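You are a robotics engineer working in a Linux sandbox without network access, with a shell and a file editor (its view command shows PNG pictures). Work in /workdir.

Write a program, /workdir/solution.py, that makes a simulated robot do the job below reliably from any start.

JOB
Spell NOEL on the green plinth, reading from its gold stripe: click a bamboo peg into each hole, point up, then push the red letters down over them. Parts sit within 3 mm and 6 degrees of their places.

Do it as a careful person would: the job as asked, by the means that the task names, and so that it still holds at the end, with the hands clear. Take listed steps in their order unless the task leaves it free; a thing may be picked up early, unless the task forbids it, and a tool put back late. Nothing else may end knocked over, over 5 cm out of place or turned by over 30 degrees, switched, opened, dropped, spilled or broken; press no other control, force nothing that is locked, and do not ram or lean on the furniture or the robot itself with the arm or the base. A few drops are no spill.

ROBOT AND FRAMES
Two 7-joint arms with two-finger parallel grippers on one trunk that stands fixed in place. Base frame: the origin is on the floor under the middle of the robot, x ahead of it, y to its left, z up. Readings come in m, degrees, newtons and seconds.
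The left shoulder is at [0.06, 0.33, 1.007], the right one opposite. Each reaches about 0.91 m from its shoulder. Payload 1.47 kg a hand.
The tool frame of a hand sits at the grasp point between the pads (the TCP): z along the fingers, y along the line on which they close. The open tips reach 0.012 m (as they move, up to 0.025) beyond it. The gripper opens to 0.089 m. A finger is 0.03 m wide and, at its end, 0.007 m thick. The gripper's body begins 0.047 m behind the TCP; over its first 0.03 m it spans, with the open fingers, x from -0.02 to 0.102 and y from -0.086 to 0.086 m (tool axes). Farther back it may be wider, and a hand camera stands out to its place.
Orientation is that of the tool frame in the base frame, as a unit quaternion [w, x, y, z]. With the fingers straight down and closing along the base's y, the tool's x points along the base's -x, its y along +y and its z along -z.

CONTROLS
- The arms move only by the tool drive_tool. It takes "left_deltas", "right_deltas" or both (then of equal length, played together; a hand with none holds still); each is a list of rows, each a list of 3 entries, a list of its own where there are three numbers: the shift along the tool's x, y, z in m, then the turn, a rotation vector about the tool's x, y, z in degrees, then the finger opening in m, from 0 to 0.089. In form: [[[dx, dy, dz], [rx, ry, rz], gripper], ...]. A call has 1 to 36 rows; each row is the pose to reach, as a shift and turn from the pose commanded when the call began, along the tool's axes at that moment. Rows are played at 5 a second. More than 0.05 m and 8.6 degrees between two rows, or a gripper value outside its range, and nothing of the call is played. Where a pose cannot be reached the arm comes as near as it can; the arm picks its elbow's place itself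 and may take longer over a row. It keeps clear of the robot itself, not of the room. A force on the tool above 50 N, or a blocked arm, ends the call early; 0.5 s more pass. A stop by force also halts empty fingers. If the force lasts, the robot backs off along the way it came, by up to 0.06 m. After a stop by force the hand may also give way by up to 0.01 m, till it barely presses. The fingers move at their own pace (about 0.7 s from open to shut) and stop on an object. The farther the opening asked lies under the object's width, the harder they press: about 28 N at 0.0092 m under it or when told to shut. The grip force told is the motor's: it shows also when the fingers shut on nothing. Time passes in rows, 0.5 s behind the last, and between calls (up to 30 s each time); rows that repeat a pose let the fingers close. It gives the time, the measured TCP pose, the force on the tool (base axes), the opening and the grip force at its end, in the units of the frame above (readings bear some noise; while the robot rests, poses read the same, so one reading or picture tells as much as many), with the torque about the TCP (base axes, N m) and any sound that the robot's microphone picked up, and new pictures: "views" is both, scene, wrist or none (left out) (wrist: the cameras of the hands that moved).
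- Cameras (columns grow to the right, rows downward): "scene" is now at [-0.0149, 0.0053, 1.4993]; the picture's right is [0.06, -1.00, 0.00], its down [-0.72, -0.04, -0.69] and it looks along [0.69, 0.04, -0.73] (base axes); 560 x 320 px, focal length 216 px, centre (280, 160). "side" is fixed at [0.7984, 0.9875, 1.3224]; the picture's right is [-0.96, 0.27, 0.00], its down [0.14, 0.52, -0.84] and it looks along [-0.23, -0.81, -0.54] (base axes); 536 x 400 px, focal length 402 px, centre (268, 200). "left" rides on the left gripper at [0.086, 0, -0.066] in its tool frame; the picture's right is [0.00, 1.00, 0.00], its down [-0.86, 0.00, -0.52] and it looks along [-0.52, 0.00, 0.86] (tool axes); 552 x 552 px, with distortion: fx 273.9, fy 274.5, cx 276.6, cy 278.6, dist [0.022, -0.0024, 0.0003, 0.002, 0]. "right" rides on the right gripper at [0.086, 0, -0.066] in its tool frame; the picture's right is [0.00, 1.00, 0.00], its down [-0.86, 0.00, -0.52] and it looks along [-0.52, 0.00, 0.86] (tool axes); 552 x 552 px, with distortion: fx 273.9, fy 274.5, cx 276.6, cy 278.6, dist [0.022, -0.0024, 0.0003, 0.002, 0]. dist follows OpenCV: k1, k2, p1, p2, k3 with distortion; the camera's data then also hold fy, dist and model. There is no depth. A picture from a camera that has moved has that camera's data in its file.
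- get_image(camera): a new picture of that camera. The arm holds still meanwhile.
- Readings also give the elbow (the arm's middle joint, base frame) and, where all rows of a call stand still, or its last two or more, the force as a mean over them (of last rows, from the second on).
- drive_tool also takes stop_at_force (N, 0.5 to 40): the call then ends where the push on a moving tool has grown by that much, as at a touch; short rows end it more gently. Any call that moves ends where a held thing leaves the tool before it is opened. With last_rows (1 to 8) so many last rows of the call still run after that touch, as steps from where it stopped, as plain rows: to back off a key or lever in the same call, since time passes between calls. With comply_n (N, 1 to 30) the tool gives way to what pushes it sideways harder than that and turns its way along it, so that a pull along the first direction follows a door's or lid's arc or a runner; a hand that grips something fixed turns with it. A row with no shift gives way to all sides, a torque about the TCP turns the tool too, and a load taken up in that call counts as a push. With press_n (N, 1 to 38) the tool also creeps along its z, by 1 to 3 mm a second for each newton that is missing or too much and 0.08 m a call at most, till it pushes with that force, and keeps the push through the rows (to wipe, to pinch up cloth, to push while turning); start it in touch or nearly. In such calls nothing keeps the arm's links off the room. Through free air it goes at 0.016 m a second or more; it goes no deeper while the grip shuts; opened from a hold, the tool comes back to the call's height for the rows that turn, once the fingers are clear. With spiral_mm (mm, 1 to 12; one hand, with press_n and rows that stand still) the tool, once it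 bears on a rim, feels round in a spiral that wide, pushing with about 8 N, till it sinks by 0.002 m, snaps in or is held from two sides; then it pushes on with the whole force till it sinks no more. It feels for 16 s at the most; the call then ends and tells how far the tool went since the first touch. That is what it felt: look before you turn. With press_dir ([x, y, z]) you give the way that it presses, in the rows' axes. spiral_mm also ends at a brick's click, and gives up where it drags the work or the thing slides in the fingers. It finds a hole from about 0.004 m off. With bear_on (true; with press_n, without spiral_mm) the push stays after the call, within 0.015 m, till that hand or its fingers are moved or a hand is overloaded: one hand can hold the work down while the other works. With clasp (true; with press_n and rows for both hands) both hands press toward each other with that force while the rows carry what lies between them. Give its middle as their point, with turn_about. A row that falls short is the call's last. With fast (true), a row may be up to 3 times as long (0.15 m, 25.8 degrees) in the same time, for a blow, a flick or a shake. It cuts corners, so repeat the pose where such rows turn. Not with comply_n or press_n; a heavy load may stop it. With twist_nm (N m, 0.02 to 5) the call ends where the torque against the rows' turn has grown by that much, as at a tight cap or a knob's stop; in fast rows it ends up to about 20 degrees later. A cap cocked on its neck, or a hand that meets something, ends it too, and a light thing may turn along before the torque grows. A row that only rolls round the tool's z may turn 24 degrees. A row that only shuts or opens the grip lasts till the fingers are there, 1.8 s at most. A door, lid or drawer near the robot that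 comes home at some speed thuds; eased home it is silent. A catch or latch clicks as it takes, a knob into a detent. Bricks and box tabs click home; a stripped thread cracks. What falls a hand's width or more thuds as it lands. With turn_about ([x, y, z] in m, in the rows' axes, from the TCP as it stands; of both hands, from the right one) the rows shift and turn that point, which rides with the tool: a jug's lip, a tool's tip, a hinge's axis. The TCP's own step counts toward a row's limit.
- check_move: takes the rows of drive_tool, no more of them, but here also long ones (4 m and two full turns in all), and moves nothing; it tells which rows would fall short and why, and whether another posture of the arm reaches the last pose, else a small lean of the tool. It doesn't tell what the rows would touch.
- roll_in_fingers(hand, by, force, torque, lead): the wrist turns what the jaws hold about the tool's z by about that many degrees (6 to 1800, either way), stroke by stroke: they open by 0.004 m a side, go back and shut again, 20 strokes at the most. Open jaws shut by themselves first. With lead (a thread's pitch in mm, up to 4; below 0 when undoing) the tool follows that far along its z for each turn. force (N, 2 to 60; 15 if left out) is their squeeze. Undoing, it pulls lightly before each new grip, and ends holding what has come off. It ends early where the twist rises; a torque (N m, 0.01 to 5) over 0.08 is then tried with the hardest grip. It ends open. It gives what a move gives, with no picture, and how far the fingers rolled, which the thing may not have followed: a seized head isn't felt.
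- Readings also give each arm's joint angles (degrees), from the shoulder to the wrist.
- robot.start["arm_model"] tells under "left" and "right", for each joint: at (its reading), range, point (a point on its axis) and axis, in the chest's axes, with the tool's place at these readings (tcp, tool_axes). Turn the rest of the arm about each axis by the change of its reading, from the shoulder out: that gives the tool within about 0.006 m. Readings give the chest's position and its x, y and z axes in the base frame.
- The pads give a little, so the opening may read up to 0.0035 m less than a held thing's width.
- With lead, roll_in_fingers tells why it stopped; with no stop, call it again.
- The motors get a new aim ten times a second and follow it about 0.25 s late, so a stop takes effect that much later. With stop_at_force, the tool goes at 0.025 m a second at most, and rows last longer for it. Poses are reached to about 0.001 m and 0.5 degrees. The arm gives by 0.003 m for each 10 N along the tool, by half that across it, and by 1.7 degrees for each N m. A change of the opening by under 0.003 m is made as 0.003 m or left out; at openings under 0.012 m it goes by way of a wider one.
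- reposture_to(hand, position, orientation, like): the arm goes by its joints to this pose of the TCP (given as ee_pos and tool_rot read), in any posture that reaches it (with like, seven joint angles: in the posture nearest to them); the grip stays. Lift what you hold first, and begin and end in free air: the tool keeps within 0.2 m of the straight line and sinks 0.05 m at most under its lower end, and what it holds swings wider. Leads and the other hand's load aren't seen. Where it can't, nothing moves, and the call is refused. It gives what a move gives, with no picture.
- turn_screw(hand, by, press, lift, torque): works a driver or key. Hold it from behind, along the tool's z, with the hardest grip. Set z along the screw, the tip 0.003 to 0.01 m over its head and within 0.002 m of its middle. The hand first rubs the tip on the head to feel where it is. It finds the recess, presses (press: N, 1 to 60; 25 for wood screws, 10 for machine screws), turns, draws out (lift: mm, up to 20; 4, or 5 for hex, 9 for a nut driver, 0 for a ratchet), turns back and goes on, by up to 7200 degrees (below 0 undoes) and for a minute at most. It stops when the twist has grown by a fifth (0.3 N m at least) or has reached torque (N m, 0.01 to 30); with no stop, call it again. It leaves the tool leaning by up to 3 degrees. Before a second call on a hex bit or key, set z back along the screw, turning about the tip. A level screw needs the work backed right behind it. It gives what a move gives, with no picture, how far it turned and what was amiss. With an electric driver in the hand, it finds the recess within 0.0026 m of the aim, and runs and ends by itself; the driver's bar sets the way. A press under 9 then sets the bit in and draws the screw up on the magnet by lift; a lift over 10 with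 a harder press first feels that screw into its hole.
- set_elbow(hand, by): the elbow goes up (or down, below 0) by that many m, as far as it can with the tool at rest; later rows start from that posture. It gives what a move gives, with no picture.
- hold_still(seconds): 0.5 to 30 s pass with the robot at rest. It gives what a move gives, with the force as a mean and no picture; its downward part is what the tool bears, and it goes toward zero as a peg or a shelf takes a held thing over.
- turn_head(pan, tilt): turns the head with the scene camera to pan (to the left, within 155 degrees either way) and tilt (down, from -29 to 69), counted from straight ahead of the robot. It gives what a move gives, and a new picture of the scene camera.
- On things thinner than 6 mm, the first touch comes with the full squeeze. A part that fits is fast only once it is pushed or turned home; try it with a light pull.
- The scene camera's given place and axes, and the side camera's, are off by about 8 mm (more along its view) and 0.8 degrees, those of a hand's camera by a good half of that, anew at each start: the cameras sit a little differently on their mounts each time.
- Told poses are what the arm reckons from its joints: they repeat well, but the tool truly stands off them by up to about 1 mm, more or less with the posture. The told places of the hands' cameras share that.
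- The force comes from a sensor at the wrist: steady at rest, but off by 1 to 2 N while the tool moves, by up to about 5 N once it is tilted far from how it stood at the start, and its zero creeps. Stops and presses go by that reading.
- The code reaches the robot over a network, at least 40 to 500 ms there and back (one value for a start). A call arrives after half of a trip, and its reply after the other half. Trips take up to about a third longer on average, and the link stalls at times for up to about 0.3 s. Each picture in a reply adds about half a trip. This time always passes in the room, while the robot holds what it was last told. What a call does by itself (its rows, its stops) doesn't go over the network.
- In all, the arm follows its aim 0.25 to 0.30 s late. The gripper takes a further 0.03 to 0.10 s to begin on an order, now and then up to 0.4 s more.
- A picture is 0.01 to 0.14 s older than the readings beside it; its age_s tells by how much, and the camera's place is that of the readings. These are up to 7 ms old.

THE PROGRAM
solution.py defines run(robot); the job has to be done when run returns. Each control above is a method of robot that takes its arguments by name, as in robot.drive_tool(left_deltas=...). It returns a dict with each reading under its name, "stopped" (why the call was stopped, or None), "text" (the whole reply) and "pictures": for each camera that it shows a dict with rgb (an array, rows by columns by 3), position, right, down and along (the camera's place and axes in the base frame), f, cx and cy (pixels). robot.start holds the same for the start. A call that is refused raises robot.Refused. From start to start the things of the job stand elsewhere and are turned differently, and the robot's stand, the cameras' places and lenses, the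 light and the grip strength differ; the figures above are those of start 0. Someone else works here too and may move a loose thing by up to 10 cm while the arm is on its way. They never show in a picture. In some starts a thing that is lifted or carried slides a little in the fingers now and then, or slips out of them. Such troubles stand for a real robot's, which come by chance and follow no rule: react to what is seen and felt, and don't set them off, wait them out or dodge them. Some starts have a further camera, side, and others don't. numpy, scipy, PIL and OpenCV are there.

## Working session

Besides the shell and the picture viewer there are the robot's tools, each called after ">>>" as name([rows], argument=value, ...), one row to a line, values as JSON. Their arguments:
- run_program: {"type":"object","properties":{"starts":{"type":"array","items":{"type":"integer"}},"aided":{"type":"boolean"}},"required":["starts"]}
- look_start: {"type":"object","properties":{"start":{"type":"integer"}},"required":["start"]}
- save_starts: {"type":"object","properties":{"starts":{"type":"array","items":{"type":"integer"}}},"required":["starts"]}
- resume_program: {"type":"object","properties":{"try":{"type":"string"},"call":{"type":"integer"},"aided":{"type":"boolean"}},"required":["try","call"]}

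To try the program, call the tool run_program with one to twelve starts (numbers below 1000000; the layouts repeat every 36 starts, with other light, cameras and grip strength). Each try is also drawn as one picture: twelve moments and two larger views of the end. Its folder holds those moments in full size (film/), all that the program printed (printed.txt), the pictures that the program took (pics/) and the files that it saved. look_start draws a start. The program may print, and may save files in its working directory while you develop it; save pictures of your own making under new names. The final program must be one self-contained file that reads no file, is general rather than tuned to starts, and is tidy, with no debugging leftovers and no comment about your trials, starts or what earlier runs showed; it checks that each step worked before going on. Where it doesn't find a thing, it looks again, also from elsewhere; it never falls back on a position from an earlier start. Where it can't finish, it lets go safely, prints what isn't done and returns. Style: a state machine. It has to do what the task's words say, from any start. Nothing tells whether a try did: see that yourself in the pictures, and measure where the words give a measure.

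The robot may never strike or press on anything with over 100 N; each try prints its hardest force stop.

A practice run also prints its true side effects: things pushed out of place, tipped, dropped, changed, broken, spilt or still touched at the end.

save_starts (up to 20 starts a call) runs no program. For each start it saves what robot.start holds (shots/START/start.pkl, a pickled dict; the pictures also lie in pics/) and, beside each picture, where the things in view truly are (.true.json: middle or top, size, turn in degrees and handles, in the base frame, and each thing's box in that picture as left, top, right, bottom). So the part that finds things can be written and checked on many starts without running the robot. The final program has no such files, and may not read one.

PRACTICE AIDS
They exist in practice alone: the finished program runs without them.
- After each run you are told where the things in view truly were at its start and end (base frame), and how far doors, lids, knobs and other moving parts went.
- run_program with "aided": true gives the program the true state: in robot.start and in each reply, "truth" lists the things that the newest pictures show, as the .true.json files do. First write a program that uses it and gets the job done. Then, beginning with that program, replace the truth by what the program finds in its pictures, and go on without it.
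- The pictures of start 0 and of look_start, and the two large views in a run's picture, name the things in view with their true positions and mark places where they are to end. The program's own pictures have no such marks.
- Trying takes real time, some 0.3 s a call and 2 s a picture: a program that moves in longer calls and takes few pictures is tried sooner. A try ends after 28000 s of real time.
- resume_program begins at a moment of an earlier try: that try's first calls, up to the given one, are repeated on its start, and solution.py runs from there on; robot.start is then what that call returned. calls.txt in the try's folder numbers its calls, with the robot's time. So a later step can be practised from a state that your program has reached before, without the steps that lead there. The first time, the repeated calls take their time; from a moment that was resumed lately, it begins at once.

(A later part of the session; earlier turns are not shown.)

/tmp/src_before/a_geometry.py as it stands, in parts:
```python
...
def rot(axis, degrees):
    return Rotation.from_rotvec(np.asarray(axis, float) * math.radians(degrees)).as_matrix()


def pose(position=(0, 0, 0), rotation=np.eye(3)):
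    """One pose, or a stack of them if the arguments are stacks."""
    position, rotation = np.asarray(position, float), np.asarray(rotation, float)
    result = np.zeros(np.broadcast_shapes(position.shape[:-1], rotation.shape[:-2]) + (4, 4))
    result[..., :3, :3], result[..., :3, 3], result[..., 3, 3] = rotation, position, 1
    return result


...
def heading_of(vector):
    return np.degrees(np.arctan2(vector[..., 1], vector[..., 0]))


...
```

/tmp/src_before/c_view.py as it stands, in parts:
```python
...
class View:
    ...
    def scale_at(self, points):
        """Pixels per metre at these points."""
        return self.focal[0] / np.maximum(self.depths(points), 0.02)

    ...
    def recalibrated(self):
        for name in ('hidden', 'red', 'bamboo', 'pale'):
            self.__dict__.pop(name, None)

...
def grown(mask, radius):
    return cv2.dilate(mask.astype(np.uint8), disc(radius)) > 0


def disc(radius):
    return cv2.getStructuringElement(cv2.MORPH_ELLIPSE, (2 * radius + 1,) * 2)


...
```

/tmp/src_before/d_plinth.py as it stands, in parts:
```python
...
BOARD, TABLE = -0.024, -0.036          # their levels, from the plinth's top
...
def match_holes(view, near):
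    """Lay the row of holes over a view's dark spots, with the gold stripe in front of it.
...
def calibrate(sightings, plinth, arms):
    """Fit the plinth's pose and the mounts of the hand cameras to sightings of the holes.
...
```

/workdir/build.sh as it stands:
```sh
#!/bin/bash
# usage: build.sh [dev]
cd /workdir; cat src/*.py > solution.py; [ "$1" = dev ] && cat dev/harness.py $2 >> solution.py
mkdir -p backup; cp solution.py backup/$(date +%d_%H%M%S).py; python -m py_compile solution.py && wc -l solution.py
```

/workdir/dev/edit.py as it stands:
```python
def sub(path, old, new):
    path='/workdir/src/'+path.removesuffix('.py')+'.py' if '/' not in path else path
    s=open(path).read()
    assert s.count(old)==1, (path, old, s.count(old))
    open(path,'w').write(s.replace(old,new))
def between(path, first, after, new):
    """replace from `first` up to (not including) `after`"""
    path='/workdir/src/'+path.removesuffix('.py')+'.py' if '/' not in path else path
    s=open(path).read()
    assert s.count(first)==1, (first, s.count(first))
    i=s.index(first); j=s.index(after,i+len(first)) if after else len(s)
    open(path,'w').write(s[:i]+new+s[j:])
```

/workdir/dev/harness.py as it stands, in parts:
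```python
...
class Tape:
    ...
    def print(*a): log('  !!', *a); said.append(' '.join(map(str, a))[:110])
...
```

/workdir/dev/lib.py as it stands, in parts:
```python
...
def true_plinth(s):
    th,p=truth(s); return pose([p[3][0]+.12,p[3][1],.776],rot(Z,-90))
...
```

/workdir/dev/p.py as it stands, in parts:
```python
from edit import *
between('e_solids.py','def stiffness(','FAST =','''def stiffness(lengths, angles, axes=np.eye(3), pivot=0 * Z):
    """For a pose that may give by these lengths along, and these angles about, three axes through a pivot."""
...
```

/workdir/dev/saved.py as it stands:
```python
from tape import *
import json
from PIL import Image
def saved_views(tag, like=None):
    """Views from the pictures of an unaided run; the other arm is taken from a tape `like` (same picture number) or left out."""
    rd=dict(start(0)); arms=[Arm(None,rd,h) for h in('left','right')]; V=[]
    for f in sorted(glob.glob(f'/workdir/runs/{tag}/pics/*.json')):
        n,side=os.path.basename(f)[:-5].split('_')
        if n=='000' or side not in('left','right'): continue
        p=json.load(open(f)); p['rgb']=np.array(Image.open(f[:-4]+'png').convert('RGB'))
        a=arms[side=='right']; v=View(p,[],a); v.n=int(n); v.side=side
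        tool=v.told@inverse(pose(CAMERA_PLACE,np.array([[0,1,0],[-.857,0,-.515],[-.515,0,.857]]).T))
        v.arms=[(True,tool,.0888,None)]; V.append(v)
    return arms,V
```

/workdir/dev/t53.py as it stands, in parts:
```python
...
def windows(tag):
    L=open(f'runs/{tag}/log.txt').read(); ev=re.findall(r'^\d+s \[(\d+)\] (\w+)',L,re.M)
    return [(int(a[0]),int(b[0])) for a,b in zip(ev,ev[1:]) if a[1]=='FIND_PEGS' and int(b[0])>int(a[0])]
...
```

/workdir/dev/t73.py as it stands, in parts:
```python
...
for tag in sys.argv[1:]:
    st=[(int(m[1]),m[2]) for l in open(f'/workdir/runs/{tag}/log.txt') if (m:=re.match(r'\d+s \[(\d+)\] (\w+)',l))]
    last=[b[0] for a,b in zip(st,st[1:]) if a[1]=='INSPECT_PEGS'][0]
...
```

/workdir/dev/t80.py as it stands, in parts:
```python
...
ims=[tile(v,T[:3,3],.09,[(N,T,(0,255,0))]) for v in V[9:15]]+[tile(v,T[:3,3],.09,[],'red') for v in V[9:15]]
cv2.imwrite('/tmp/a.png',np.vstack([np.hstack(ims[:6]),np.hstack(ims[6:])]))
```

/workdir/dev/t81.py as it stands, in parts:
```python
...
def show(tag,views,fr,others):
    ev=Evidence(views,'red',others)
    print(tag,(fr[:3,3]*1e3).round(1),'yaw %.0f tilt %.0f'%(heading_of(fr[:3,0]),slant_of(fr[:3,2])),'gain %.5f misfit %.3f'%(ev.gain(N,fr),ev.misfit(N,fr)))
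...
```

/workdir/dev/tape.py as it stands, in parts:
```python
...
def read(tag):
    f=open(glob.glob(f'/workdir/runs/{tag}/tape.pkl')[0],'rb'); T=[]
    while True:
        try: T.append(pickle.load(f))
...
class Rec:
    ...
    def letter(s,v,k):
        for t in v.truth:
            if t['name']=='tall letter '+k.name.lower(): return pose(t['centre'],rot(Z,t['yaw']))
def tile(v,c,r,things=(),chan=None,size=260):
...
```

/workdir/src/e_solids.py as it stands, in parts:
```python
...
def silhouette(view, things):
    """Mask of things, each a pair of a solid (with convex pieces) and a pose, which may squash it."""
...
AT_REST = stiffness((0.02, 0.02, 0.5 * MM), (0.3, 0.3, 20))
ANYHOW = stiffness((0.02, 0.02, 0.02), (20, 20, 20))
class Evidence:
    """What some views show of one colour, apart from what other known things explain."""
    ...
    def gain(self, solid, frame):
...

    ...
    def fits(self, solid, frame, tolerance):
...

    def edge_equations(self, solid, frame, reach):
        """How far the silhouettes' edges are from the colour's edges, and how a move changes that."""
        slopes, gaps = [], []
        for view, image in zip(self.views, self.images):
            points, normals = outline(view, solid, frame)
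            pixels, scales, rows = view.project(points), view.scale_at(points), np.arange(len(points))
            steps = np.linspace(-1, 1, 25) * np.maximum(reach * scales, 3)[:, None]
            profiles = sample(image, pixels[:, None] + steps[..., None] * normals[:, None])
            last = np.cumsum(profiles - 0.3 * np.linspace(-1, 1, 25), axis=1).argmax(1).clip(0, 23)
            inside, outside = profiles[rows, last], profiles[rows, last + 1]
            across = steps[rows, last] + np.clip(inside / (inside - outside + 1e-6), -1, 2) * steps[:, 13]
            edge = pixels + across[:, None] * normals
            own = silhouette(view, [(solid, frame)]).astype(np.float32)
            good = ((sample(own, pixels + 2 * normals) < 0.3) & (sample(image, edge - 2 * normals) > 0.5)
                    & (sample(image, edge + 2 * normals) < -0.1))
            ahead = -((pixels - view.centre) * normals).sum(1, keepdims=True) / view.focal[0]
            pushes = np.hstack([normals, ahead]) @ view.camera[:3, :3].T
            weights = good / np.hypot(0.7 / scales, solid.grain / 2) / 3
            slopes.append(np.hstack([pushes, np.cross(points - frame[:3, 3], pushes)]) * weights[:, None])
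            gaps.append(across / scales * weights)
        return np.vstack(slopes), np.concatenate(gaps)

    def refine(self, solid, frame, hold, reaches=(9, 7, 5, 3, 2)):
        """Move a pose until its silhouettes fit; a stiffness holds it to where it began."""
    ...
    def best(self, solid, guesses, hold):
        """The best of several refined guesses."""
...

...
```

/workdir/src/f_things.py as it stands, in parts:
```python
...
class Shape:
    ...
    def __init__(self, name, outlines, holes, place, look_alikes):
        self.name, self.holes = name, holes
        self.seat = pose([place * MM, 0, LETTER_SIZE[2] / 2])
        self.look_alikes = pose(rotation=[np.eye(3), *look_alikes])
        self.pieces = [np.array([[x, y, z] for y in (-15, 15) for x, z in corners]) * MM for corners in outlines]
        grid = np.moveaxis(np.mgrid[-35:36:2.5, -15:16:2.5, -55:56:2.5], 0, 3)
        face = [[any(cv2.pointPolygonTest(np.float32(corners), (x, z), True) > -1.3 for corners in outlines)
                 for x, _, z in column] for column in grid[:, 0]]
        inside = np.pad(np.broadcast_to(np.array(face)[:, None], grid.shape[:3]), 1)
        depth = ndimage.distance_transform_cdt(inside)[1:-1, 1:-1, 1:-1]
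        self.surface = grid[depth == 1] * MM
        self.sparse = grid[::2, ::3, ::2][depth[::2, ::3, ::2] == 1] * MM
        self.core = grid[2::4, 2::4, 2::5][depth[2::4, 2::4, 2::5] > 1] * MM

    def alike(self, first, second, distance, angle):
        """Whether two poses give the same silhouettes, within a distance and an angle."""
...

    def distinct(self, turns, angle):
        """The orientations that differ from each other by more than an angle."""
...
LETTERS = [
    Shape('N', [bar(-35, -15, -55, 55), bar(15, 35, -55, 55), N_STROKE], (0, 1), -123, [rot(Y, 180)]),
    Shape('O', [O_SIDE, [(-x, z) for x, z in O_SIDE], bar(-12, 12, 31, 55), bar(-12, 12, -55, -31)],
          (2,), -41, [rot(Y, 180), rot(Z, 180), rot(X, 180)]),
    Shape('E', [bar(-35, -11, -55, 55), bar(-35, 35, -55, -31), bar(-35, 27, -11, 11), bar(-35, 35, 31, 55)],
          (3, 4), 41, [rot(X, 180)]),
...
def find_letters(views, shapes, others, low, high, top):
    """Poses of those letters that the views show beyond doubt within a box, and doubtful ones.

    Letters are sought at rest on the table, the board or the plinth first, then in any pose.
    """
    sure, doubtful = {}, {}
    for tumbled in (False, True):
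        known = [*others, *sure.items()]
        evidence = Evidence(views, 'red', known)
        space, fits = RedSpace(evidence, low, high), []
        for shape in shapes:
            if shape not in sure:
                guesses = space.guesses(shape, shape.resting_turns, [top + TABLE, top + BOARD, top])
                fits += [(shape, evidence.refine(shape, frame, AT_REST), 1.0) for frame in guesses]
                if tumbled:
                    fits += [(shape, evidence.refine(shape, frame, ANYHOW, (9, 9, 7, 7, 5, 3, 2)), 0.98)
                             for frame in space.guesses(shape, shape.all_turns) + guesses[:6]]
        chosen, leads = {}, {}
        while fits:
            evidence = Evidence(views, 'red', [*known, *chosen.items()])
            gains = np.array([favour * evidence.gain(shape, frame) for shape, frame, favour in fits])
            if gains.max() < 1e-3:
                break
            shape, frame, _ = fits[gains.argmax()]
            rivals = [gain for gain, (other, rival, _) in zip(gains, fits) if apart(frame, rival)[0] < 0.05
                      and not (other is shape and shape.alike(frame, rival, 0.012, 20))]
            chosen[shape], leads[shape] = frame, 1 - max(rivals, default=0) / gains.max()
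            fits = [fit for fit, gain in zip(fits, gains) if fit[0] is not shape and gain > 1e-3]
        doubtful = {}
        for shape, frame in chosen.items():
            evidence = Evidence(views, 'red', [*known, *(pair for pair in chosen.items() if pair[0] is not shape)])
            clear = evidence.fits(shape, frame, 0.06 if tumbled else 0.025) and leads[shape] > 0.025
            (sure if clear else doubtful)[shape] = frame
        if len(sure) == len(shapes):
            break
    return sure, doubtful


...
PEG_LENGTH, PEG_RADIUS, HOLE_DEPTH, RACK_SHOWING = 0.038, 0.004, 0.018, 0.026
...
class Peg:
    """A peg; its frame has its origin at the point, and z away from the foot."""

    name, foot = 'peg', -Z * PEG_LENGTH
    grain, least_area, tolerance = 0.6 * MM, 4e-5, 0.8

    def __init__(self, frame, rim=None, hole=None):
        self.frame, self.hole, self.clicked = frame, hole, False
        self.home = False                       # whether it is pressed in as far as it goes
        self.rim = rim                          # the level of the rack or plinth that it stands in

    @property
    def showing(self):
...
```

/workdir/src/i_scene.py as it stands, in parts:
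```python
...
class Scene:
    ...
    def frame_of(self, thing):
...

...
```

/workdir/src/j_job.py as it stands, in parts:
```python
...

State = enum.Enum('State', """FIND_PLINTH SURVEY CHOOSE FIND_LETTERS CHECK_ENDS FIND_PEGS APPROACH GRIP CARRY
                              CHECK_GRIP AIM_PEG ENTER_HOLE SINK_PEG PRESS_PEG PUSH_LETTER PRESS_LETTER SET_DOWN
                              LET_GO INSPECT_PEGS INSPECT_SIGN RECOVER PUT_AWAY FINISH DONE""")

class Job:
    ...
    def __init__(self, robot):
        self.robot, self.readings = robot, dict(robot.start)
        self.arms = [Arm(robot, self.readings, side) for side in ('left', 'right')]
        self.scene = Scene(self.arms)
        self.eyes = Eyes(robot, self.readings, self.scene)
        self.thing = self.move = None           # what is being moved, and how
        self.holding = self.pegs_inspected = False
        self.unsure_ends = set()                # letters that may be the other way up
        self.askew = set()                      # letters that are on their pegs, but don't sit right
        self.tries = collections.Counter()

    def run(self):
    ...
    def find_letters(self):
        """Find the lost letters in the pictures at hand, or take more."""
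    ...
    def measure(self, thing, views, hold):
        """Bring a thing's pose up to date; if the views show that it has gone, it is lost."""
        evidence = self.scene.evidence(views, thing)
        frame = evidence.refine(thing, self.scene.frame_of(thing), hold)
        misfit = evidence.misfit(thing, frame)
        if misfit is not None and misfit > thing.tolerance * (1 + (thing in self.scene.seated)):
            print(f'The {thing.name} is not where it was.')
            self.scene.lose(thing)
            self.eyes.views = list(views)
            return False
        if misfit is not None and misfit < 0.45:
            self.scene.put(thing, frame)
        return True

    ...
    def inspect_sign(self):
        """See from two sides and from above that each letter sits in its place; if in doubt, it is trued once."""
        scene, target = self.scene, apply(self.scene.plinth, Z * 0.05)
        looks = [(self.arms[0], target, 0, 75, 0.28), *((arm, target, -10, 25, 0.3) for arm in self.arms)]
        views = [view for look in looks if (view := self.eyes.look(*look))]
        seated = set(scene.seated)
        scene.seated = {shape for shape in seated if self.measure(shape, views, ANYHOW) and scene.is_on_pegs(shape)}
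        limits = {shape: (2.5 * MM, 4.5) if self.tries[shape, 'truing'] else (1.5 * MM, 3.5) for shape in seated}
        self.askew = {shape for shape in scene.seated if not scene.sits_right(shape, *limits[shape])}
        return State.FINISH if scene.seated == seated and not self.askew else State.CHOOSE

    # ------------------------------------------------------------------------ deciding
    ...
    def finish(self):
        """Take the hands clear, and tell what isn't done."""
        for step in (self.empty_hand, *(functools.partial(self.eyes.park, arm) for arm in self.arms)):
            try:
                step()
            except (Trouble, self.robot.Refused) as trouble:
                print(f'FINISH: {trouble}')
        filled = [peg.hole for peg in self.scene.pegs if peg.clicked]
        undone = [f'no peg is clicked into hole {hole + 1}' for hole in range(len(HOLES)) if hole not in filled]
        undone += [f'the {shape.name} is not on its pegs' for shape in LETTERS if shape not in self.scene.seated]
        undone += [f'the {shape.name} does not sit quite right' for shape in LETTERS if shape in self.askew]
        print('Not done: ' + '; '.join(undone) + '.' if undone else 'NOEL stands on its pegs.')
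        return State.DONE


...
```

View /tmp/pegs.png

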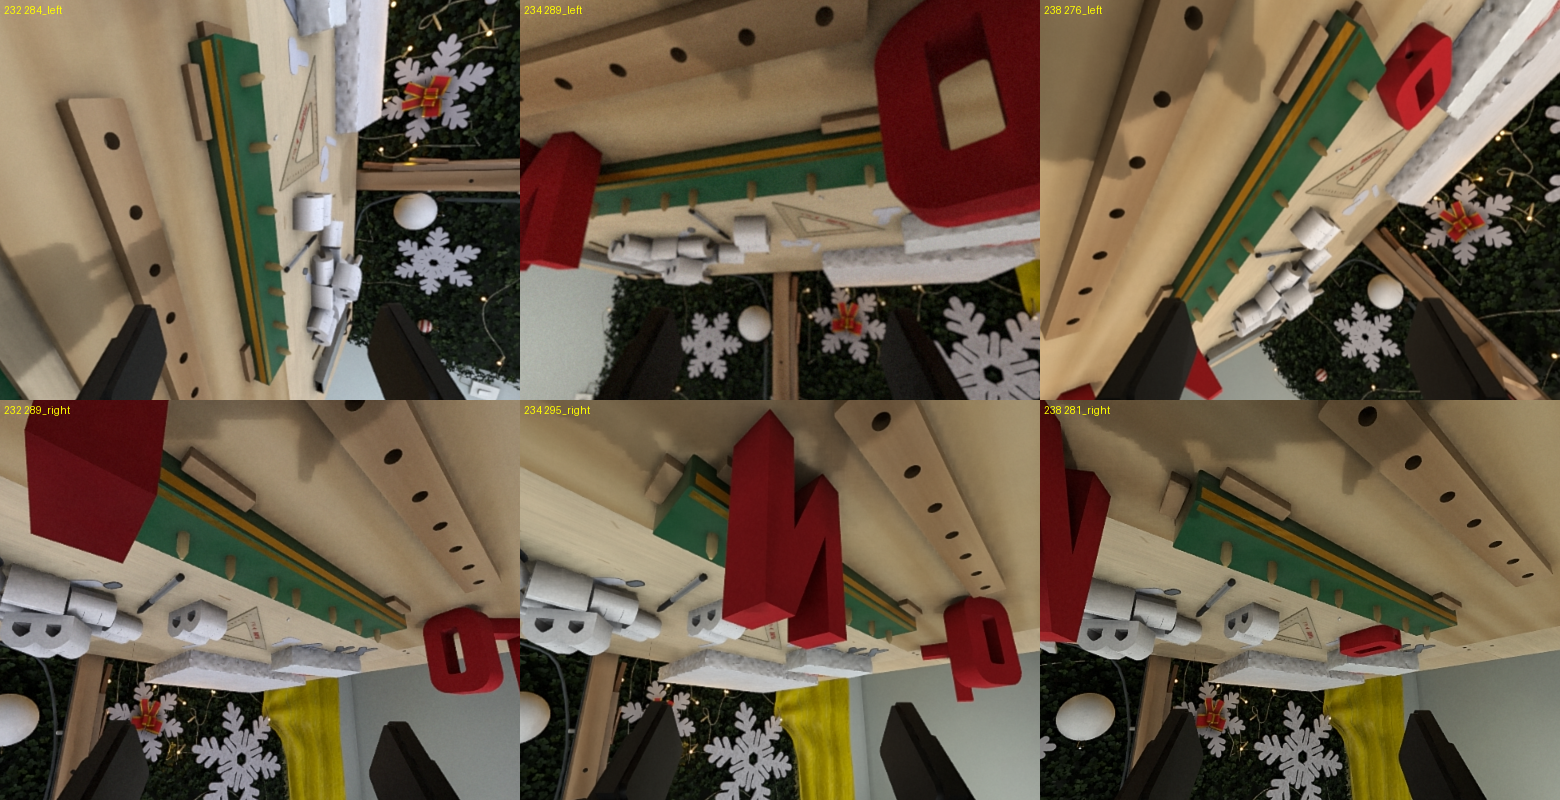

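```bash
cd /workdir; grep -n -A12 "^def pose" src/a_geometry.py; cat > dev/e7.py <<'E'
from edit import *
sub('e_solids', '''    def edge_equations(self''', '''    def facing(self, solid, frame):
        """From -1 to 1: how plainly a pose is the right way round, seen only where half a turn would show."""
        verdicts = [1.0]
        for turn in solid.reversals:
            votes = []
            for view, image in zip(self.views, self.images):
                scale = view.scale_at(frame[:3, 3])
                margin = min(round(solid.grain * scale / 2 + 0.5), 20)
                masks = [silhouette(view, [(solid, each)]) for each in (frame, frame @ turn)]
                for sign, (mask, other) in ((1, masks), (-1, masks[::-1])):
                    alone = (cv2.erode(mask, disc(margin)) > 0) & ~grown(other, margin)
                    votes.append(sign * image[alone] / max(scale, 700) ** 2)
            votes = np.concatenate([[0.0], *votes])
            verdicts.append(votes.sum() / (np.abs(votes).sum() + solid.least_area / 4))
        return min(verdicts)

    def edge_equations(self''')
sub('f_things', '''        self.pieces = [np.array([[x, y, z] for y in (-15, 15)''', '''        self.reversals = pose(rotation=self.distinct([np.eye(3), rot(Z, 180), rot(X, 180), rot(Y, 180)], 5))[1:]
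        self.pieces = [np.array([[x, y, z] for y in (-15, 15)''')
sub('f_things', '''    name, foot = 'peg', -Z * PEG_LENGTH
''', '''    name, foot, reversals = 'peg', -Z * PEG_LENGTH, ()
''')
sub('f_things', '''    Letters are sought at rest on the table, the board or the plinth first, then in any pose.
''', '''    Letters are sought at rest on the table, the board or the plinth first, then in any pose.
    A letter fills nearly the same room after half a turn, so which way round it is has to show plainly.
''')
sub('f_things', "evidence.refine(shape, frame, AT_REST), 1.0) for frame in guesses]", "evidence.refine(shape, frame, AT_REST), AT_REST) for frame in guesses]")
sub('f_things', "(9, 9, 7, 7, 5, 3, 2)), 0.98)", "(9, 9, 7, 7, 5, 3, 2)), ANYHOW)")
sub('f_things', '''            gains = np.array([favour * evidence.gain(shape, frame) for shape, frame, favour in fits])
''', '''            gains = np.array([evidence.gain(shape, frame) * (1 if hold is AT_REST else 0.98)
                              for shape, frame, hold in fits])
''')
sub('f_things', "            shape, frame, _ = fits[gains.argmax()]\n", "            shape, frame, hold = fits[gains.argmax()]\n")
sub('f_things', '''            chosen[shape], leads[shape] = frame, 1 - max(rivals, default=0) / gains.max()
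''', '''            chosen[shape] = evidence.best(shape, [frame, *frame @ shape.reversals], hold)
            leads[shape] = 1 - max(rivals, default=0) / gains.max()
''')
sub('f_things', '''            clear = evidence.fits(shape, frame, 0.06 if tumbled else 0.025) and leads[shape] > 0.025
''', '''            clear = (evidence.fits(shape, frame, 0.06 if tumbled else 0.025) and leads[shape] > 0.025
                     and evidence.facing(shape, frame) > 0.55)
''')
sub('j_job', '''        """Bring a thing's pose up to date; if the views show that it has gone, it is lost."""
        evidence = self.scene.evidence(views, thing)
        frame = evidence.refine(thing, self.scene.frame_of(thing), hold)
        misfit = evidence.misfit(thing, frame)
        if misfit is not None and misfit > thing.tolerance * (1 + (thing in self.scene.seated)):
''', '''        """Bring a thing's pose up to date; if the views show it gone or the other way round, it is lost."""
        evidence, seated = self.scene.evidence(views, thing), thing in self.scene.seated
        frame = evidence.refine(thing, self.scene.frame_of(thing), hold)
        misfit = evidence.misfit(thing, frame)
        turned = not seated and evidence.facing(thing, frame) < -0.5
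        if turned or misfit is not None and misfit > thing.tolerance * (1 + seated):
''')
sub('j_job', '''        self.tries = collections.Counter()
''', '''        self.mirrored = set()                   # letters that are on their pegs the wrong way round
        self.tries = collections.Counter()
''')
sub('j_job', '''        return State.FINISH if scene.seated == seated and not self.askew else State.CHOOSE
''', '''        self.mirrored = {shape for shape in scene.seated
                         if scene.evidence(views, shape).facing(shape, scene.letters[shape]) < -0.5}
        return State.FINISH if scene.seated == seated and not self.askew else State.CHOOSE
''')
sub('j_job', '''        print('Not done: ' + ''', '''        undone += [f'the {shape.name} is the wrong way round' for shape in LETTERS if shape in self.mirrored]
        print('Not done: ' + ''')
E
cp -r src backup/src_v1; cd dev; python e7.py && cat >> t81.py <<'E'
# the final inspection of the failed try
V=saved_views('040_start237')[1]
E
cat > t83.py <<'E'
from saved import *
print([(k.name,len(k.reversals)) for k in LETTERS])
arms,V=saved_views('040_start237'); TP=true_plinth(237%36)
R=Rec('041_start237')
for v,w in zip(V,R.V.values()): v.arms=w.arms
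S=[(v,*m[:2]) for v in V[:12] if (m:=match_holes(v,TP))]; P,res=calibrate(S,TP,arms); [v.recalibrated() for v in V]
N=LETTERS[0]; mid=P[:3,3]; box=(mid+[-0.25,-0.65,TABLE], mid+[0.28,0.65,0.14], P[2,3])
s,d=find_letters(V[:12],LETTERS,[],*box); print([k.name for k in s],[k.name for k in d])
others=[p for p in s.items() if p[0] is not N]
rng=np.random.default_rng(0)
for k in range(12):
    j=rng.normal(size=3)*[.0005,.0005,.0003]*(k>0); b=(box[0]+j,box[1]+j,box[2]+j[2])
    s2,d2=find_letters(V[9:15],[N],others,*b); f={**s2,**d2}[N]
    print('sure' if s2 else 'doubt','yaw %.0f facing %.2f'%(heading_of(f[:3,0]),Evidence(V[9:15],'red',others).facing(N,f)))
seats={k:P@k.seat for k in LETTERS}
for k in LETTERS:
    ev=Evidence(V[-3:],'red',[p for p in seats.items() if p[0] is not k]); f=ev.refine(k,seats[k],ANYHOW); print('final',k.name,'misfit %.3f facing %.2f'%(ev.misfit(k,f),ev.facing(k,f)))
E
timeout 500 python t83.py
```

```text
35:def pose(position=(0, 0, 0), rotation=np.eye(3)):
36-    """One pose, or a stack of them if the arguments are stacks."""
37-    position, rotation = np.asarray(position, float), np.asarray(rotation, float)
38-    result = np.zeros(np.broadcast_shapes(position.shape[:-1], rotation.shape[:-2]) + (4, 4))
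39-    result[..., :3, :3], result[..., :3, 3], result[..., 3, 3] = rotation, position, 1
40-    return result
41-
42-
43-def inverse(frame):
44-    return np.linalg.inv(frame)
45-
46-
47-def apply(frame, points):
[('N', 1), ('O', 0), ('E', 1), ('L', 3)]
['E', 'O', 'L'] ['N']
sure yaw -98 facing 0.82
sure yaw -98 facing 0.82
sure yaw -98 facing 0.82
sure yaw -98 facing 0.84
sure yaw -98 facing 0.82
sure yaw -98 facing 0.82
sure yaw -98 facing 0.82
sure yaw -98 facing 0.82
sure yaw -98 facing 0.82
sure yaw -98 facing 0.82
sure yaw -98 facing 0.82
sure yaw -98 facing 0.82
final N misfit 0.064 facing -0.81
final O misfit 0.003 facing 1.00
final E misfit 0.018 facing 0.90
final L misfit 0.004 facing 0.97
```

```bash
cd /workdir; cat > dev/t84.py <<'E'
from tape import *
import gc,re
OLD={}
for f in sorted(glob.glob('/workdir/backup/src_v1/*.py')): exec(compile(open(f).read(),f,'exec'),OLD)
for tag in sys.argv[1:]:
    R=Rec(tag); log=open(f'/workdir/runs/{tag}/log.txt').read()
    states=[(int(n),s) for n,s in re.findall(r'^\d+s \[(\d+)\] (\w+)',log,re.M)]
    first=next(n for n,s in states if s=='FIND_LETTERS'); V=[v for v in R.V.values() if v.n<=first]
    mid=R.P[:3,3]; box=(mid+[-0.25,-0.65,TABLE], mid+[0.28,0.65,0.14], R.P[2,3])
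    t0=time.process_time(); s,d=find_letters(V,LETTERS,[],*box); t1=time.process_time()-t0
    old=set(re.findall(r'^    ([NOEL]) \[',log[log.index('FIND_LETTERS'):].split('CHOOSE')[0],re.M))
    out=[]
    for k,f in {**s,**d}.items():
        t=next((t for v in V[::-1] for t in v.truth if t['name']=='tall letter '+k.name.lower()),None)
        ev=Evidence(V,'red',[p for p in {**s,**d}.items() if p[0] is not k])
        err=np.linalg.norm(f[:3,3]-t['centre'])*1e3
        if t['tilt']<2: ok=k.alike(f,pose(t['centre'],rot(Z,t['yaw'])),.005,6); note='' if ok else ' WRONG'
        else: note=' lying'
        out.append(f"{k.name}{'' if k in s else '?'}{'' if k.name in old else '(old?)'} {err:.0f}mm f{ev.facing(k,f):.2f}{note}")
    alarms=[]; finals=[]
    for (n,st),(m,_) in zip(states,states[1:]):
        if st in('APPROACH','LET_GO','CHECK_ENDS','INSPECT_SIGN'):
            W=[v for v in R.V.values() if n<v.n<=m]
            if not W: continue
            tp={k:pose(t['centre'],rot(Z,t['yaw'])) for v in W for k in LETTERS for t in v.truth if t['name']=='tall letter '+k.name.lower() and t['tilt']<3}
            block_=log.split(f'[{n}] {st}')[1].split('s [')[0]
            for k,f in tp.items():
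                if f'measure {k.name}' in block_ and k.name!='O':
                    ev=Evidence(W,'red',[p for p in tp.items() if p[0] is not k]); x=ev.facing(k,ev.refine(k,f,AT_REST))
                    if st=='INSPECT_SIGN': finals.append(f'{k.name}{x:.2f}')
                    if x<-0.2: alarms.append((n,st,k.name,round(x,2)))
    print(tag,f'{t1:.0f}s',' | '.join(out),' final',*finals,' ALARMS' if alarms else '',*alarms,flush=True)
    del R,V; W=None; gc.collect()
E
cd dev; A=$(cd ../runs; ls -d 029_* 030_* | tr '\n' ' '); B=$(cd ../runs; ls -d 031_* 038_* | tr '\n' ' '); (OMP_NUM_THREADS=1 timeout 570 python t84.py $A > /tmp/va.log 2>&1 &); OMP_NUM_THREADS=1 timeout 560 python t84.py $B > /tmp/vb.log 2>&1; sleep 10; cat /tmp/va.log /tmp/vb.log
```

```text
029_start0 8s N 1mm f0.92 | O 1mm f1.00 | E 1mm f0.89 lying | L 1mm f0.89 lying  final N0.84 E0.91 L0.97 
029_start10 7s E 1mm f0.96 | L 1mm f0.98 | N 1mm f0.95 lying | O 1mm f1.00 lying  final N0.87 E0.87 L0.98 
029_start12 10s O 1mm f1.00 | L 0mm f0.97 | E 3mm f0.90 lying | N?(old?) 1mm f0.74  final N0.81 E0.90 L0.98 
029_start13 13s O 1mm f1.00 | L 2mm f0.99 | E 1mm f0.94 lying | N? 2mm f0.63 lying  final N0.87 E0.87 L0.98 
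029_start21 9s E 2mm f0.89 | O 0mm f1.00 | L 1mm f0.97 | N?(old?) 2mm f0.54  final 
029_start22 10s N 1mm f0.90 | E 2mm f0.88 | O 2mm f1.00 lying | L 2mm f0.97  final N0.89 E0.90 L0.96 
029_start25 6s N 0mm f0.88 | L 1mm f0.98 | O 1mm f1.00 lying | E(old?) 1mm f0.92 lying  final 
029_start26 8s N 2mm f0.89 | E 2mm f0.93 | O 2mm f1.00 lying | L 2mm f0.97  final N0.81 E0.88 L0.97 
029_start32 6s N 1mm f0.77 | E 1mm f0.95 | L 1mm f0.98 | O 1mm f1.00 lying  final N0.78 E0.91 L0.97 
029_start34 6s E 1mm f0.95 | N 1mm f0.82 | O 1mm f1.00 | L 1mm f0.98  final 
029_start35 7s E 1mm f0.97 | N 1mm f0.83 | L 0mm f0.97 | O 0mm f1.00 lying  final 
029_start5 7s O 1mm f1.00 | L 1mm f0.99 | N 0mm f0.78 | E 1mm f0.95 lying  final N0.84 E0.91 L0.98 
030_start1 6s O 0mm f1.00 | N 1mm f0.87 | E 1mm f0.94 | L 1mm f0.96  final N0.82 E0.91 L0.97 N0.79 E0.90 L0.97 N0.79 E0.91 L0.97 N0.79 E0.90 L0.96 
030_start19 6s O 1mm f1.00 | N 1mm f0.91 | E 1mm f0.95 | L 1mm f0.99  final N0.88 E0.91 L0.98 
030_start21 9s E 2mm f0.87 | O 0mm f1.00 | L 1mm f0.97 | N?(old?) 2mm f0.60  final N0.82 E0.91 L0.97 
030_start24 6s O 1mm f1.00 | E 1mm f0.93 | L 2mm f0.94 | N 1mm f0.82  final N0.88 E0.91 L0.98 N0.91 E0.91 L0.97 
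030_start25 6s N 1mm f0.88 | L 1mm f0.98 | O 1mm f1.00 lying | E 1mm f0.92 lying  final N0.88 E0.86 L0.98 
030_start27 5s O 2mm f1.00 | E 2mm f0.89 | L 2mm f0.97 | N 1mm f0.73  final N0.83 E0.89 L0.98 N0.83 E0.89 L0.97 N0.82 E0.90 L0.97 N0.83 E0.89 L0.97 
030_start28 6s E 3mm f0.91 | O 1mm f1.00 | N 3mm f0.82 | L 2mm f0.97  final N0.78 E0.88 L0.96 N0.82 E0.88 L0.98 
030_start30 7s N 1mm f0.74 | L 1mm f0.98 | E 1mm f0.93 | O 2mm f1.00  final N0.89 E0.90 L0.98 
030_start34 6s E 1mm f0.95 | N 1mm f0.81 | O 2mm f1.00 | L 0mm f0.97  final N0.82 E0.91 L0.98 N0.83 E0.91 L0.98 N0.82 E0.91 L0.98 N0.81 E0.92 L0.98 
031_start11 6s O 1mm f1.00 | N 1mm f0.87 | E 0mm f0.93 | L 1mm f0.97  final 
031_start14 6s N 2mm f0.83 | L 2mm f0.97 | E 2mm f0.89 | O 2mm f1.00  final N0.85 E0.86 L0.95 
031_start15 6s E 1mm f0.89 | N 1mm f0.88 | L 1mm f0.97 | O 1mm f1.00  final N0.84 E0.91 L0.98 
031_start16 7s O 1mm f1.00 | N 1mm f0.85 | L 2mm f0.98 | E 2mm f0.91  final N0.84 E0.88 L0.98 
031_start17 8s O 1mm f1.00 | E 2mm f0.93 | L 1mm f0.95 | N?(old?) 1mm f0.45  final 
031_start18 6s N 1mm f0.79 | O 1mm f1.00 | E 0mm f0.92 | L 1mm f0.97  final N0.84 E0.87 L0.99 
031_start2 7s E 0mm f0.93 | L 1mm f0.99 | O 1mm f1.00 | N 1mm f0.88  final N0.82 E0.86 L0.98 
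031_start20 6s N 1mm f0.90 | O 1mm f1.00 | L 1mm f0.97 | E 1mm f0.88  final E0.85 L0.97 
031_start23 7s O 1mm f1.00 | E 1mm f0.93 | L 1mm f0.97 | N?(old?) 1mm f0.57  final N0.75 E0.90 L0.97 N0.78 E0.90 L0.98 
031_start3 6s N 1mm f0.83 | E 2mm f0.91 | O 2mm f1.00 | L 2mm f0.97  final N0.85 E0.87 L0.96 N0.86 E0.87 L0.98 
031_start7 6s E 0mm f0.92 | N 1mm f0.84 | O 1mm f1.00 | L 1mm f0.98  final N0.85 E0.87 L0.98 
031_start9 8s O 1mm f1.00 | E 1mm f0.92 | L 1mm f0.98 | N?(old?) 1mm f0.58  final N0.81 E0.89 L0.98 
038_start114 5s N 0mm f0.87 | O 1mm f1.00 | L 1mm f0.97 | E 1mm f0.89  final N0.84 E0.87 L0.99 
038_start119 5s O 1mm f1.00 | N 1mm f0.79 | E 0mm f0.94 | L 1mm f0.97  final N0.88 E0.89 L0.98 
038_start123 6s E 2mm f0.92 | N 2mm f0.88 | L 2mm f0.97 | O 2mm f1.00  final N0.86 E0.88 L0.97 
038_start126 6s N 1mm f0.79 | O 1mm f1.00 | E 1mm f0.91 | L 2mm f0.97  final E0.86 L0.99 
038_start127 6s O 1mm f1.00 | N 1mm f0.89 | E 1mm f0.95 | L 1mm f0.99  final N0.89 E0.91 L0.98 
038_start129 9s E 1mm f0.75 | O 2mm f1.00 | L 2mm f0.97 | N?(old?) 2mm f0.59  final N0.87 E0.90 L0.97 
038_start131 7s O 1mm f1.00 | E 1mm f0.92 | L 1mm f0.97 | N?(old?) 1mm f0.50  final N0.78 E0.89 L0.98 
038_start132 6s O 1mm f1.00 | E 1mm f0.94 | L 1mm f0.98 | N 1mm f0.87  final N0.83 E0.90 L0.98 
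038_start133 6s N 2mm f0.85 | L 2mm f0.97 | O 2mm f1.00 lying | E 2mm f0.95 lying  final N0.78 E0.88 L0.96 N0.82 E0.88 L0.97 N0.80 E0.88 L0.97 N0.81 E0.88 L0.97 
038_start135 6s O 1mm f1.00 | E 2mm f0.94 | N 2mm f0.80 | L 2mm f0.97  final N0.84 E0.90 L0.98 
038_start138 7s N 2mm f0.74 | L 2mm f0.98 | E 2mm f0.94 | O 2mm f1.00  final N0.83 E0.87 L0.97 
038_start142 6s E 1mm f0.90 | N 1mm f0.80 | O 1mm f1.00 | L 2mm f0.97  final N0.88 E0.89 L0.97 
```

```bash
cd /workdir; tail -n 3 /tmp/va.log; cat > dev/t85.py <<'E'
from tape import *
import re
tag='029_start13'; R=Rec(tag,120); log=open(f'/workdir/runs/{tag}/log.txt').read()
states=[(int(n),s) for n,s in re.findall(r'^\d+s \[(\d+)\] (\w+)',log,re.M)]
first=next(n for n,s in states if s=='FIND_LETTERS'); V=[v for v in R.V.values() if v.n<=first]
print(log[log.index('FIND_LETTERS'):][:900])
mid=R.P[:3,3]; box=(mid+[-0.25,-0.65,TABLE], mid+[0.28,0.65,0.14], R.P[2,3]); N=LETTERS[0]
s,d=find_letters(V,LETTERS,[],*box); ev=Evidence(V,'red',list(s.items())); f=d[N]
print(f.round(3)); print('misfit',ev.misfit(N,f),'gain',ev.gain(N,f),'mirror',ev.gain(N,ev.refine(N,f@N.reversals[0],ANYHOW)))
ims=[tile(v,f[:3,3],.09,[(N,f,(0,255,0))]) for v in V[:12]]
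cv2.imwrite('/tmp/a.png',np.vstack([np.hstack(ims[:6]),np.hstack(ims[6:])]))
E
cd dev; timeout 300 python t85.py
```

```text
030_start4 7s E 0mm f0.94 | N 0mm f0.85 | O 1mm f1.00 | L 1mm f0.97  final N0.87 E0.86 L0.98 N0.87 E0.84 L0.98 
030_start6 5s N 1mm f0.88 | O 2mm f1.00 | L 2mm f0.98 | E 1mm f0.91  final N0.85 E0.88 L0.98 N0.85 E0.88 L0.98 
030_start8 6s N 1mm f0.81 | E 1mm f0.91 | O 2mm f1.00 | L 2mm f0.96  final N0.88 E0.86 L0.97 
FIND_LETTERS
    cpu 8.3
    O [-117.1, -173.1, 31.4] err [0.3, 1.0, 0.0] yaw 106/-74.0 tilt 0/0
    L [-234.7, -97.3, 31.0] err [0.1, 1.7, -0.3] yaw -23/-23.0 tilt 0/0
    N [436.3, 40.8, -21.3] err [1.6, -0.2, -0.7] yaw 1/179.0 tilt 88/90
    E [454.6, -63.9, -1.0] err [1.0, 0.4, -0.3] yaw -155/165.0 tilt 90/90
84s [44] CHOOSE
84s [44] CHECK_ENDS
    measure N misfit 0.0 err [-0.7, 3.4, -0.7] yaw 0/179.0 tilt 88/90
    O [-117.1, -173.1, 31.4] err [0.3, 1.0, 0.0] yaw 106/-74.0 tilt 0/0
    L [-234.7, -97.3, 31.0] err [0.1, 1.7, -0.3] yaw -23/-23.0 tilt 0/0
    N [432.6, 38.4, -21.4] err [-0.7, 3.4, -0.7] yaw -180/179.0 tilt 92/90
    E [454.6, -63.9, -1.0] err [1.0, 0.4, -0.3] yaw -155/165.0 tilt 90/90
97s [46] CHOOSE
97s [46] CHECK_ENDS
    measure E misfit 0.0 err [-0.1, 1.3, -0.3] yaw -145/165.0 tilt 90/90
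    O [-117.1, -173.1, 31.4] err [0.3, 1.0, 0.0] yaw 106/-74.0 tilt 0/0
    L
[[ 1.    -0.019 -0.007  0.687]
 [ 0.007  0.024  1.    -0.255]
 [-0.019 -1.     0.024  0.754]
 [ 0.     0.     0.     1.   ]]
misfit 0.009135956964922988 gain 0.02285379605913532 mirror 0.022324123246227966
```

View /tmp/a.png

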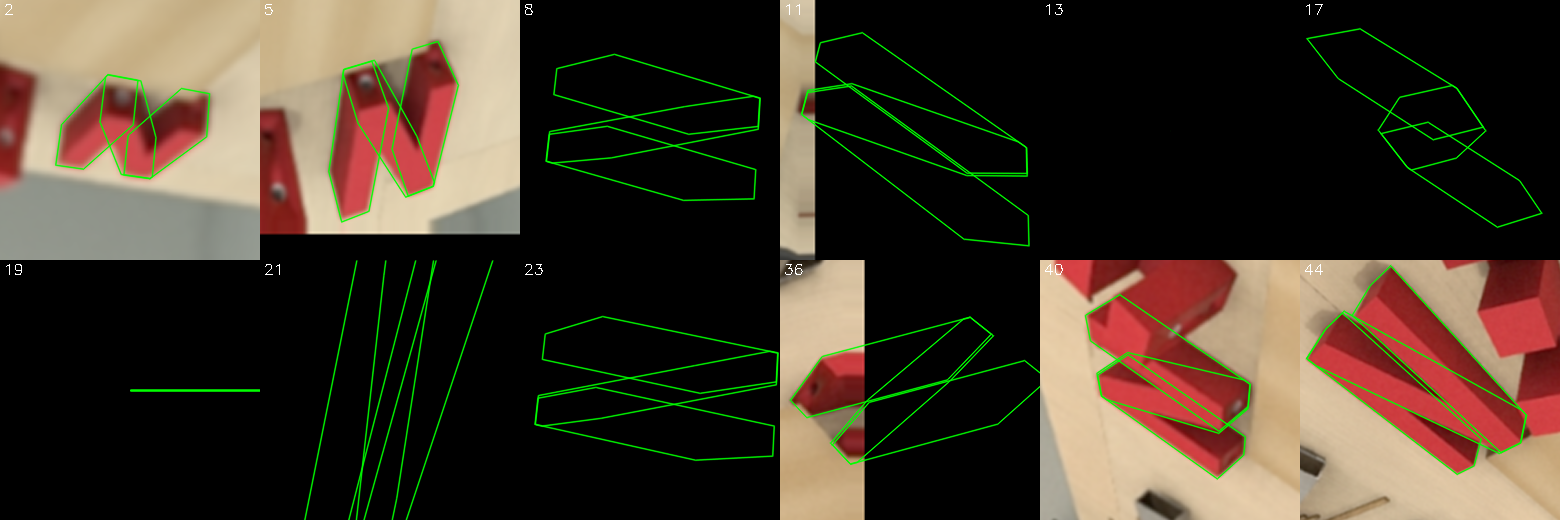

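```bash
cd /workdir; ./build.sh; awk 'length>120' solution.py | wc -l; grep -c "DEV HARNESS" solution.py; diff backup/final_v1.py solution.py; cp solution.py backup/final_v2.py
```

```text
2530 solution.py
0
0
734a735,750
>     def facing(self, solid, frame):
>         """From -1 to 1: how plainly a pose is the right way round, seen only where half a turn would show."""
>         verdicts = [1.0]
>         for turn in solid.reversals:
>             votes = []
>             for view, image in zip(self.views, self.images):
>                 scale = view.scale_at(frame[:3, 3])
>                 margin = min(round(solid.grain * scale / 2 + 0.5), 20)
>                 masks = [silhouette(view, [(solid, each)]) for each in (frame, frame @ turn)]
>                 for sign, (mask, other) in ((1, masks), (-1, masks[::-1])):
>                     alone = (cv2.erode(mask, disc(margin)) > 0) & ~grown(other, margin)
>                     votes.append(sign * image[alone] / max(scale, 700) ** 2)
>             votes = np.concatenate([[0.0], *votes])
>             verdicts.append(votes.sum() / (np.abs(votes).sum() + solid.least_area / 4))
>         return min(verdicts)
> 
799a816
>         self.reversals = pose(rotation=self.distinct([np.eye(3), rot(Z, 180), rot(X, 180), rot(Y, 180)], 5))[1:]
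900a918
>     A letter fills nearly the same room after half a turn, so which way round it is has to show plainly.
910c928
<                 fits += [(shape, evidence.refine(shape, frame, AT_REST), 1.0) for frame in guesses]
---
>                 fits += [(shape, evidence.refine(shape, frame, AT_REST), AT_REST) for frame in guesses]
912c930
<                     fits += [(shape, evidence.refine(shape, frame, ANYHOW, (9, 9, 7, 7, 5, 3, 2)), 0.98)
---
>                     fits += [(shape, evidence.refine(shape, frame, ANYHOW, (9, 9, 7, 7, 5, 3, 2)), ANYHOW)
917c935,936
<             gains = np.array([favour * evidence.gain(shape, frame) for shape, frame, favour in fits])
---
>             gains = np.array([evidence.gain(shape, frame) * (1 if hold is AT_REST else 0.98)
>                               for shape, frame, hold in fits])
920c939
<             shape, frame, _ = fits[gains.argmax()]
---
>             shape, frame, hold = fits[gains.argmax()]
923c942,943
<             chosen[shape], leads[shape] = frame, 1 - max(rivals, default=0) / gains.max()
---
>             chosen[shape] = evidence.best(shape, [frame, *frame @ shape.reversals], hold)
>             leads[shape] = 1 - max(rivals, default=0) / gains.max()
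928c948,949
<             clear = evidence.fits(shape, frame, 0.06 if tumbled else 0.025) and leads[shape] > 0.025
---
>             clear = (evidence.fits(shape, frame, 0.06 if tumbled else 0.025) and leads[shape] > 0.025
>                      and evidence.facing(shape, frame) > 0.55)
964c985
<     name, foot = 'peg', -Z * PEG_LENGTH
---
>     name, foot, reversals = 'peg', -Z * PEG_LENGTH, ()
1857a1879
>         self.mirrored = set()                   # letters that are on their pegs the wrong way round
2006,2007c2028,2029
<         """Bring a thing's pose up to date; if the views show that it has gone, it is lost."""
<         evidence = self.scene.evidence(views, thing)
---
>         """Bring a thing's pose up to date; if the views show it gone or the other way round, it is lost."""
>         evidence, seated = self.scene.evidence(views, thing), thing in self.scene.seated
2010c2032,2033
<         if misfit is not None and misfit > thing.tolerance * (1 + (thing in self.scene.seated)):
---
>         turned = not seated and evidence.facing(thing, frame) < -0.5
>         if turned or misfit is not None and misfit > thing.tolerance * (1 + seated):
2075a2099,2100
>         self.mirrored = {shape for shape in scene.seated
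>                          if scene.evidence(views, shape).facing(shape, scene.letters[shape]) < -0.5}
2498a2524
>         undone += [f'the {shape.name} is the wrong way round' for shape in LETTERS if shape in self.mirrored]
```

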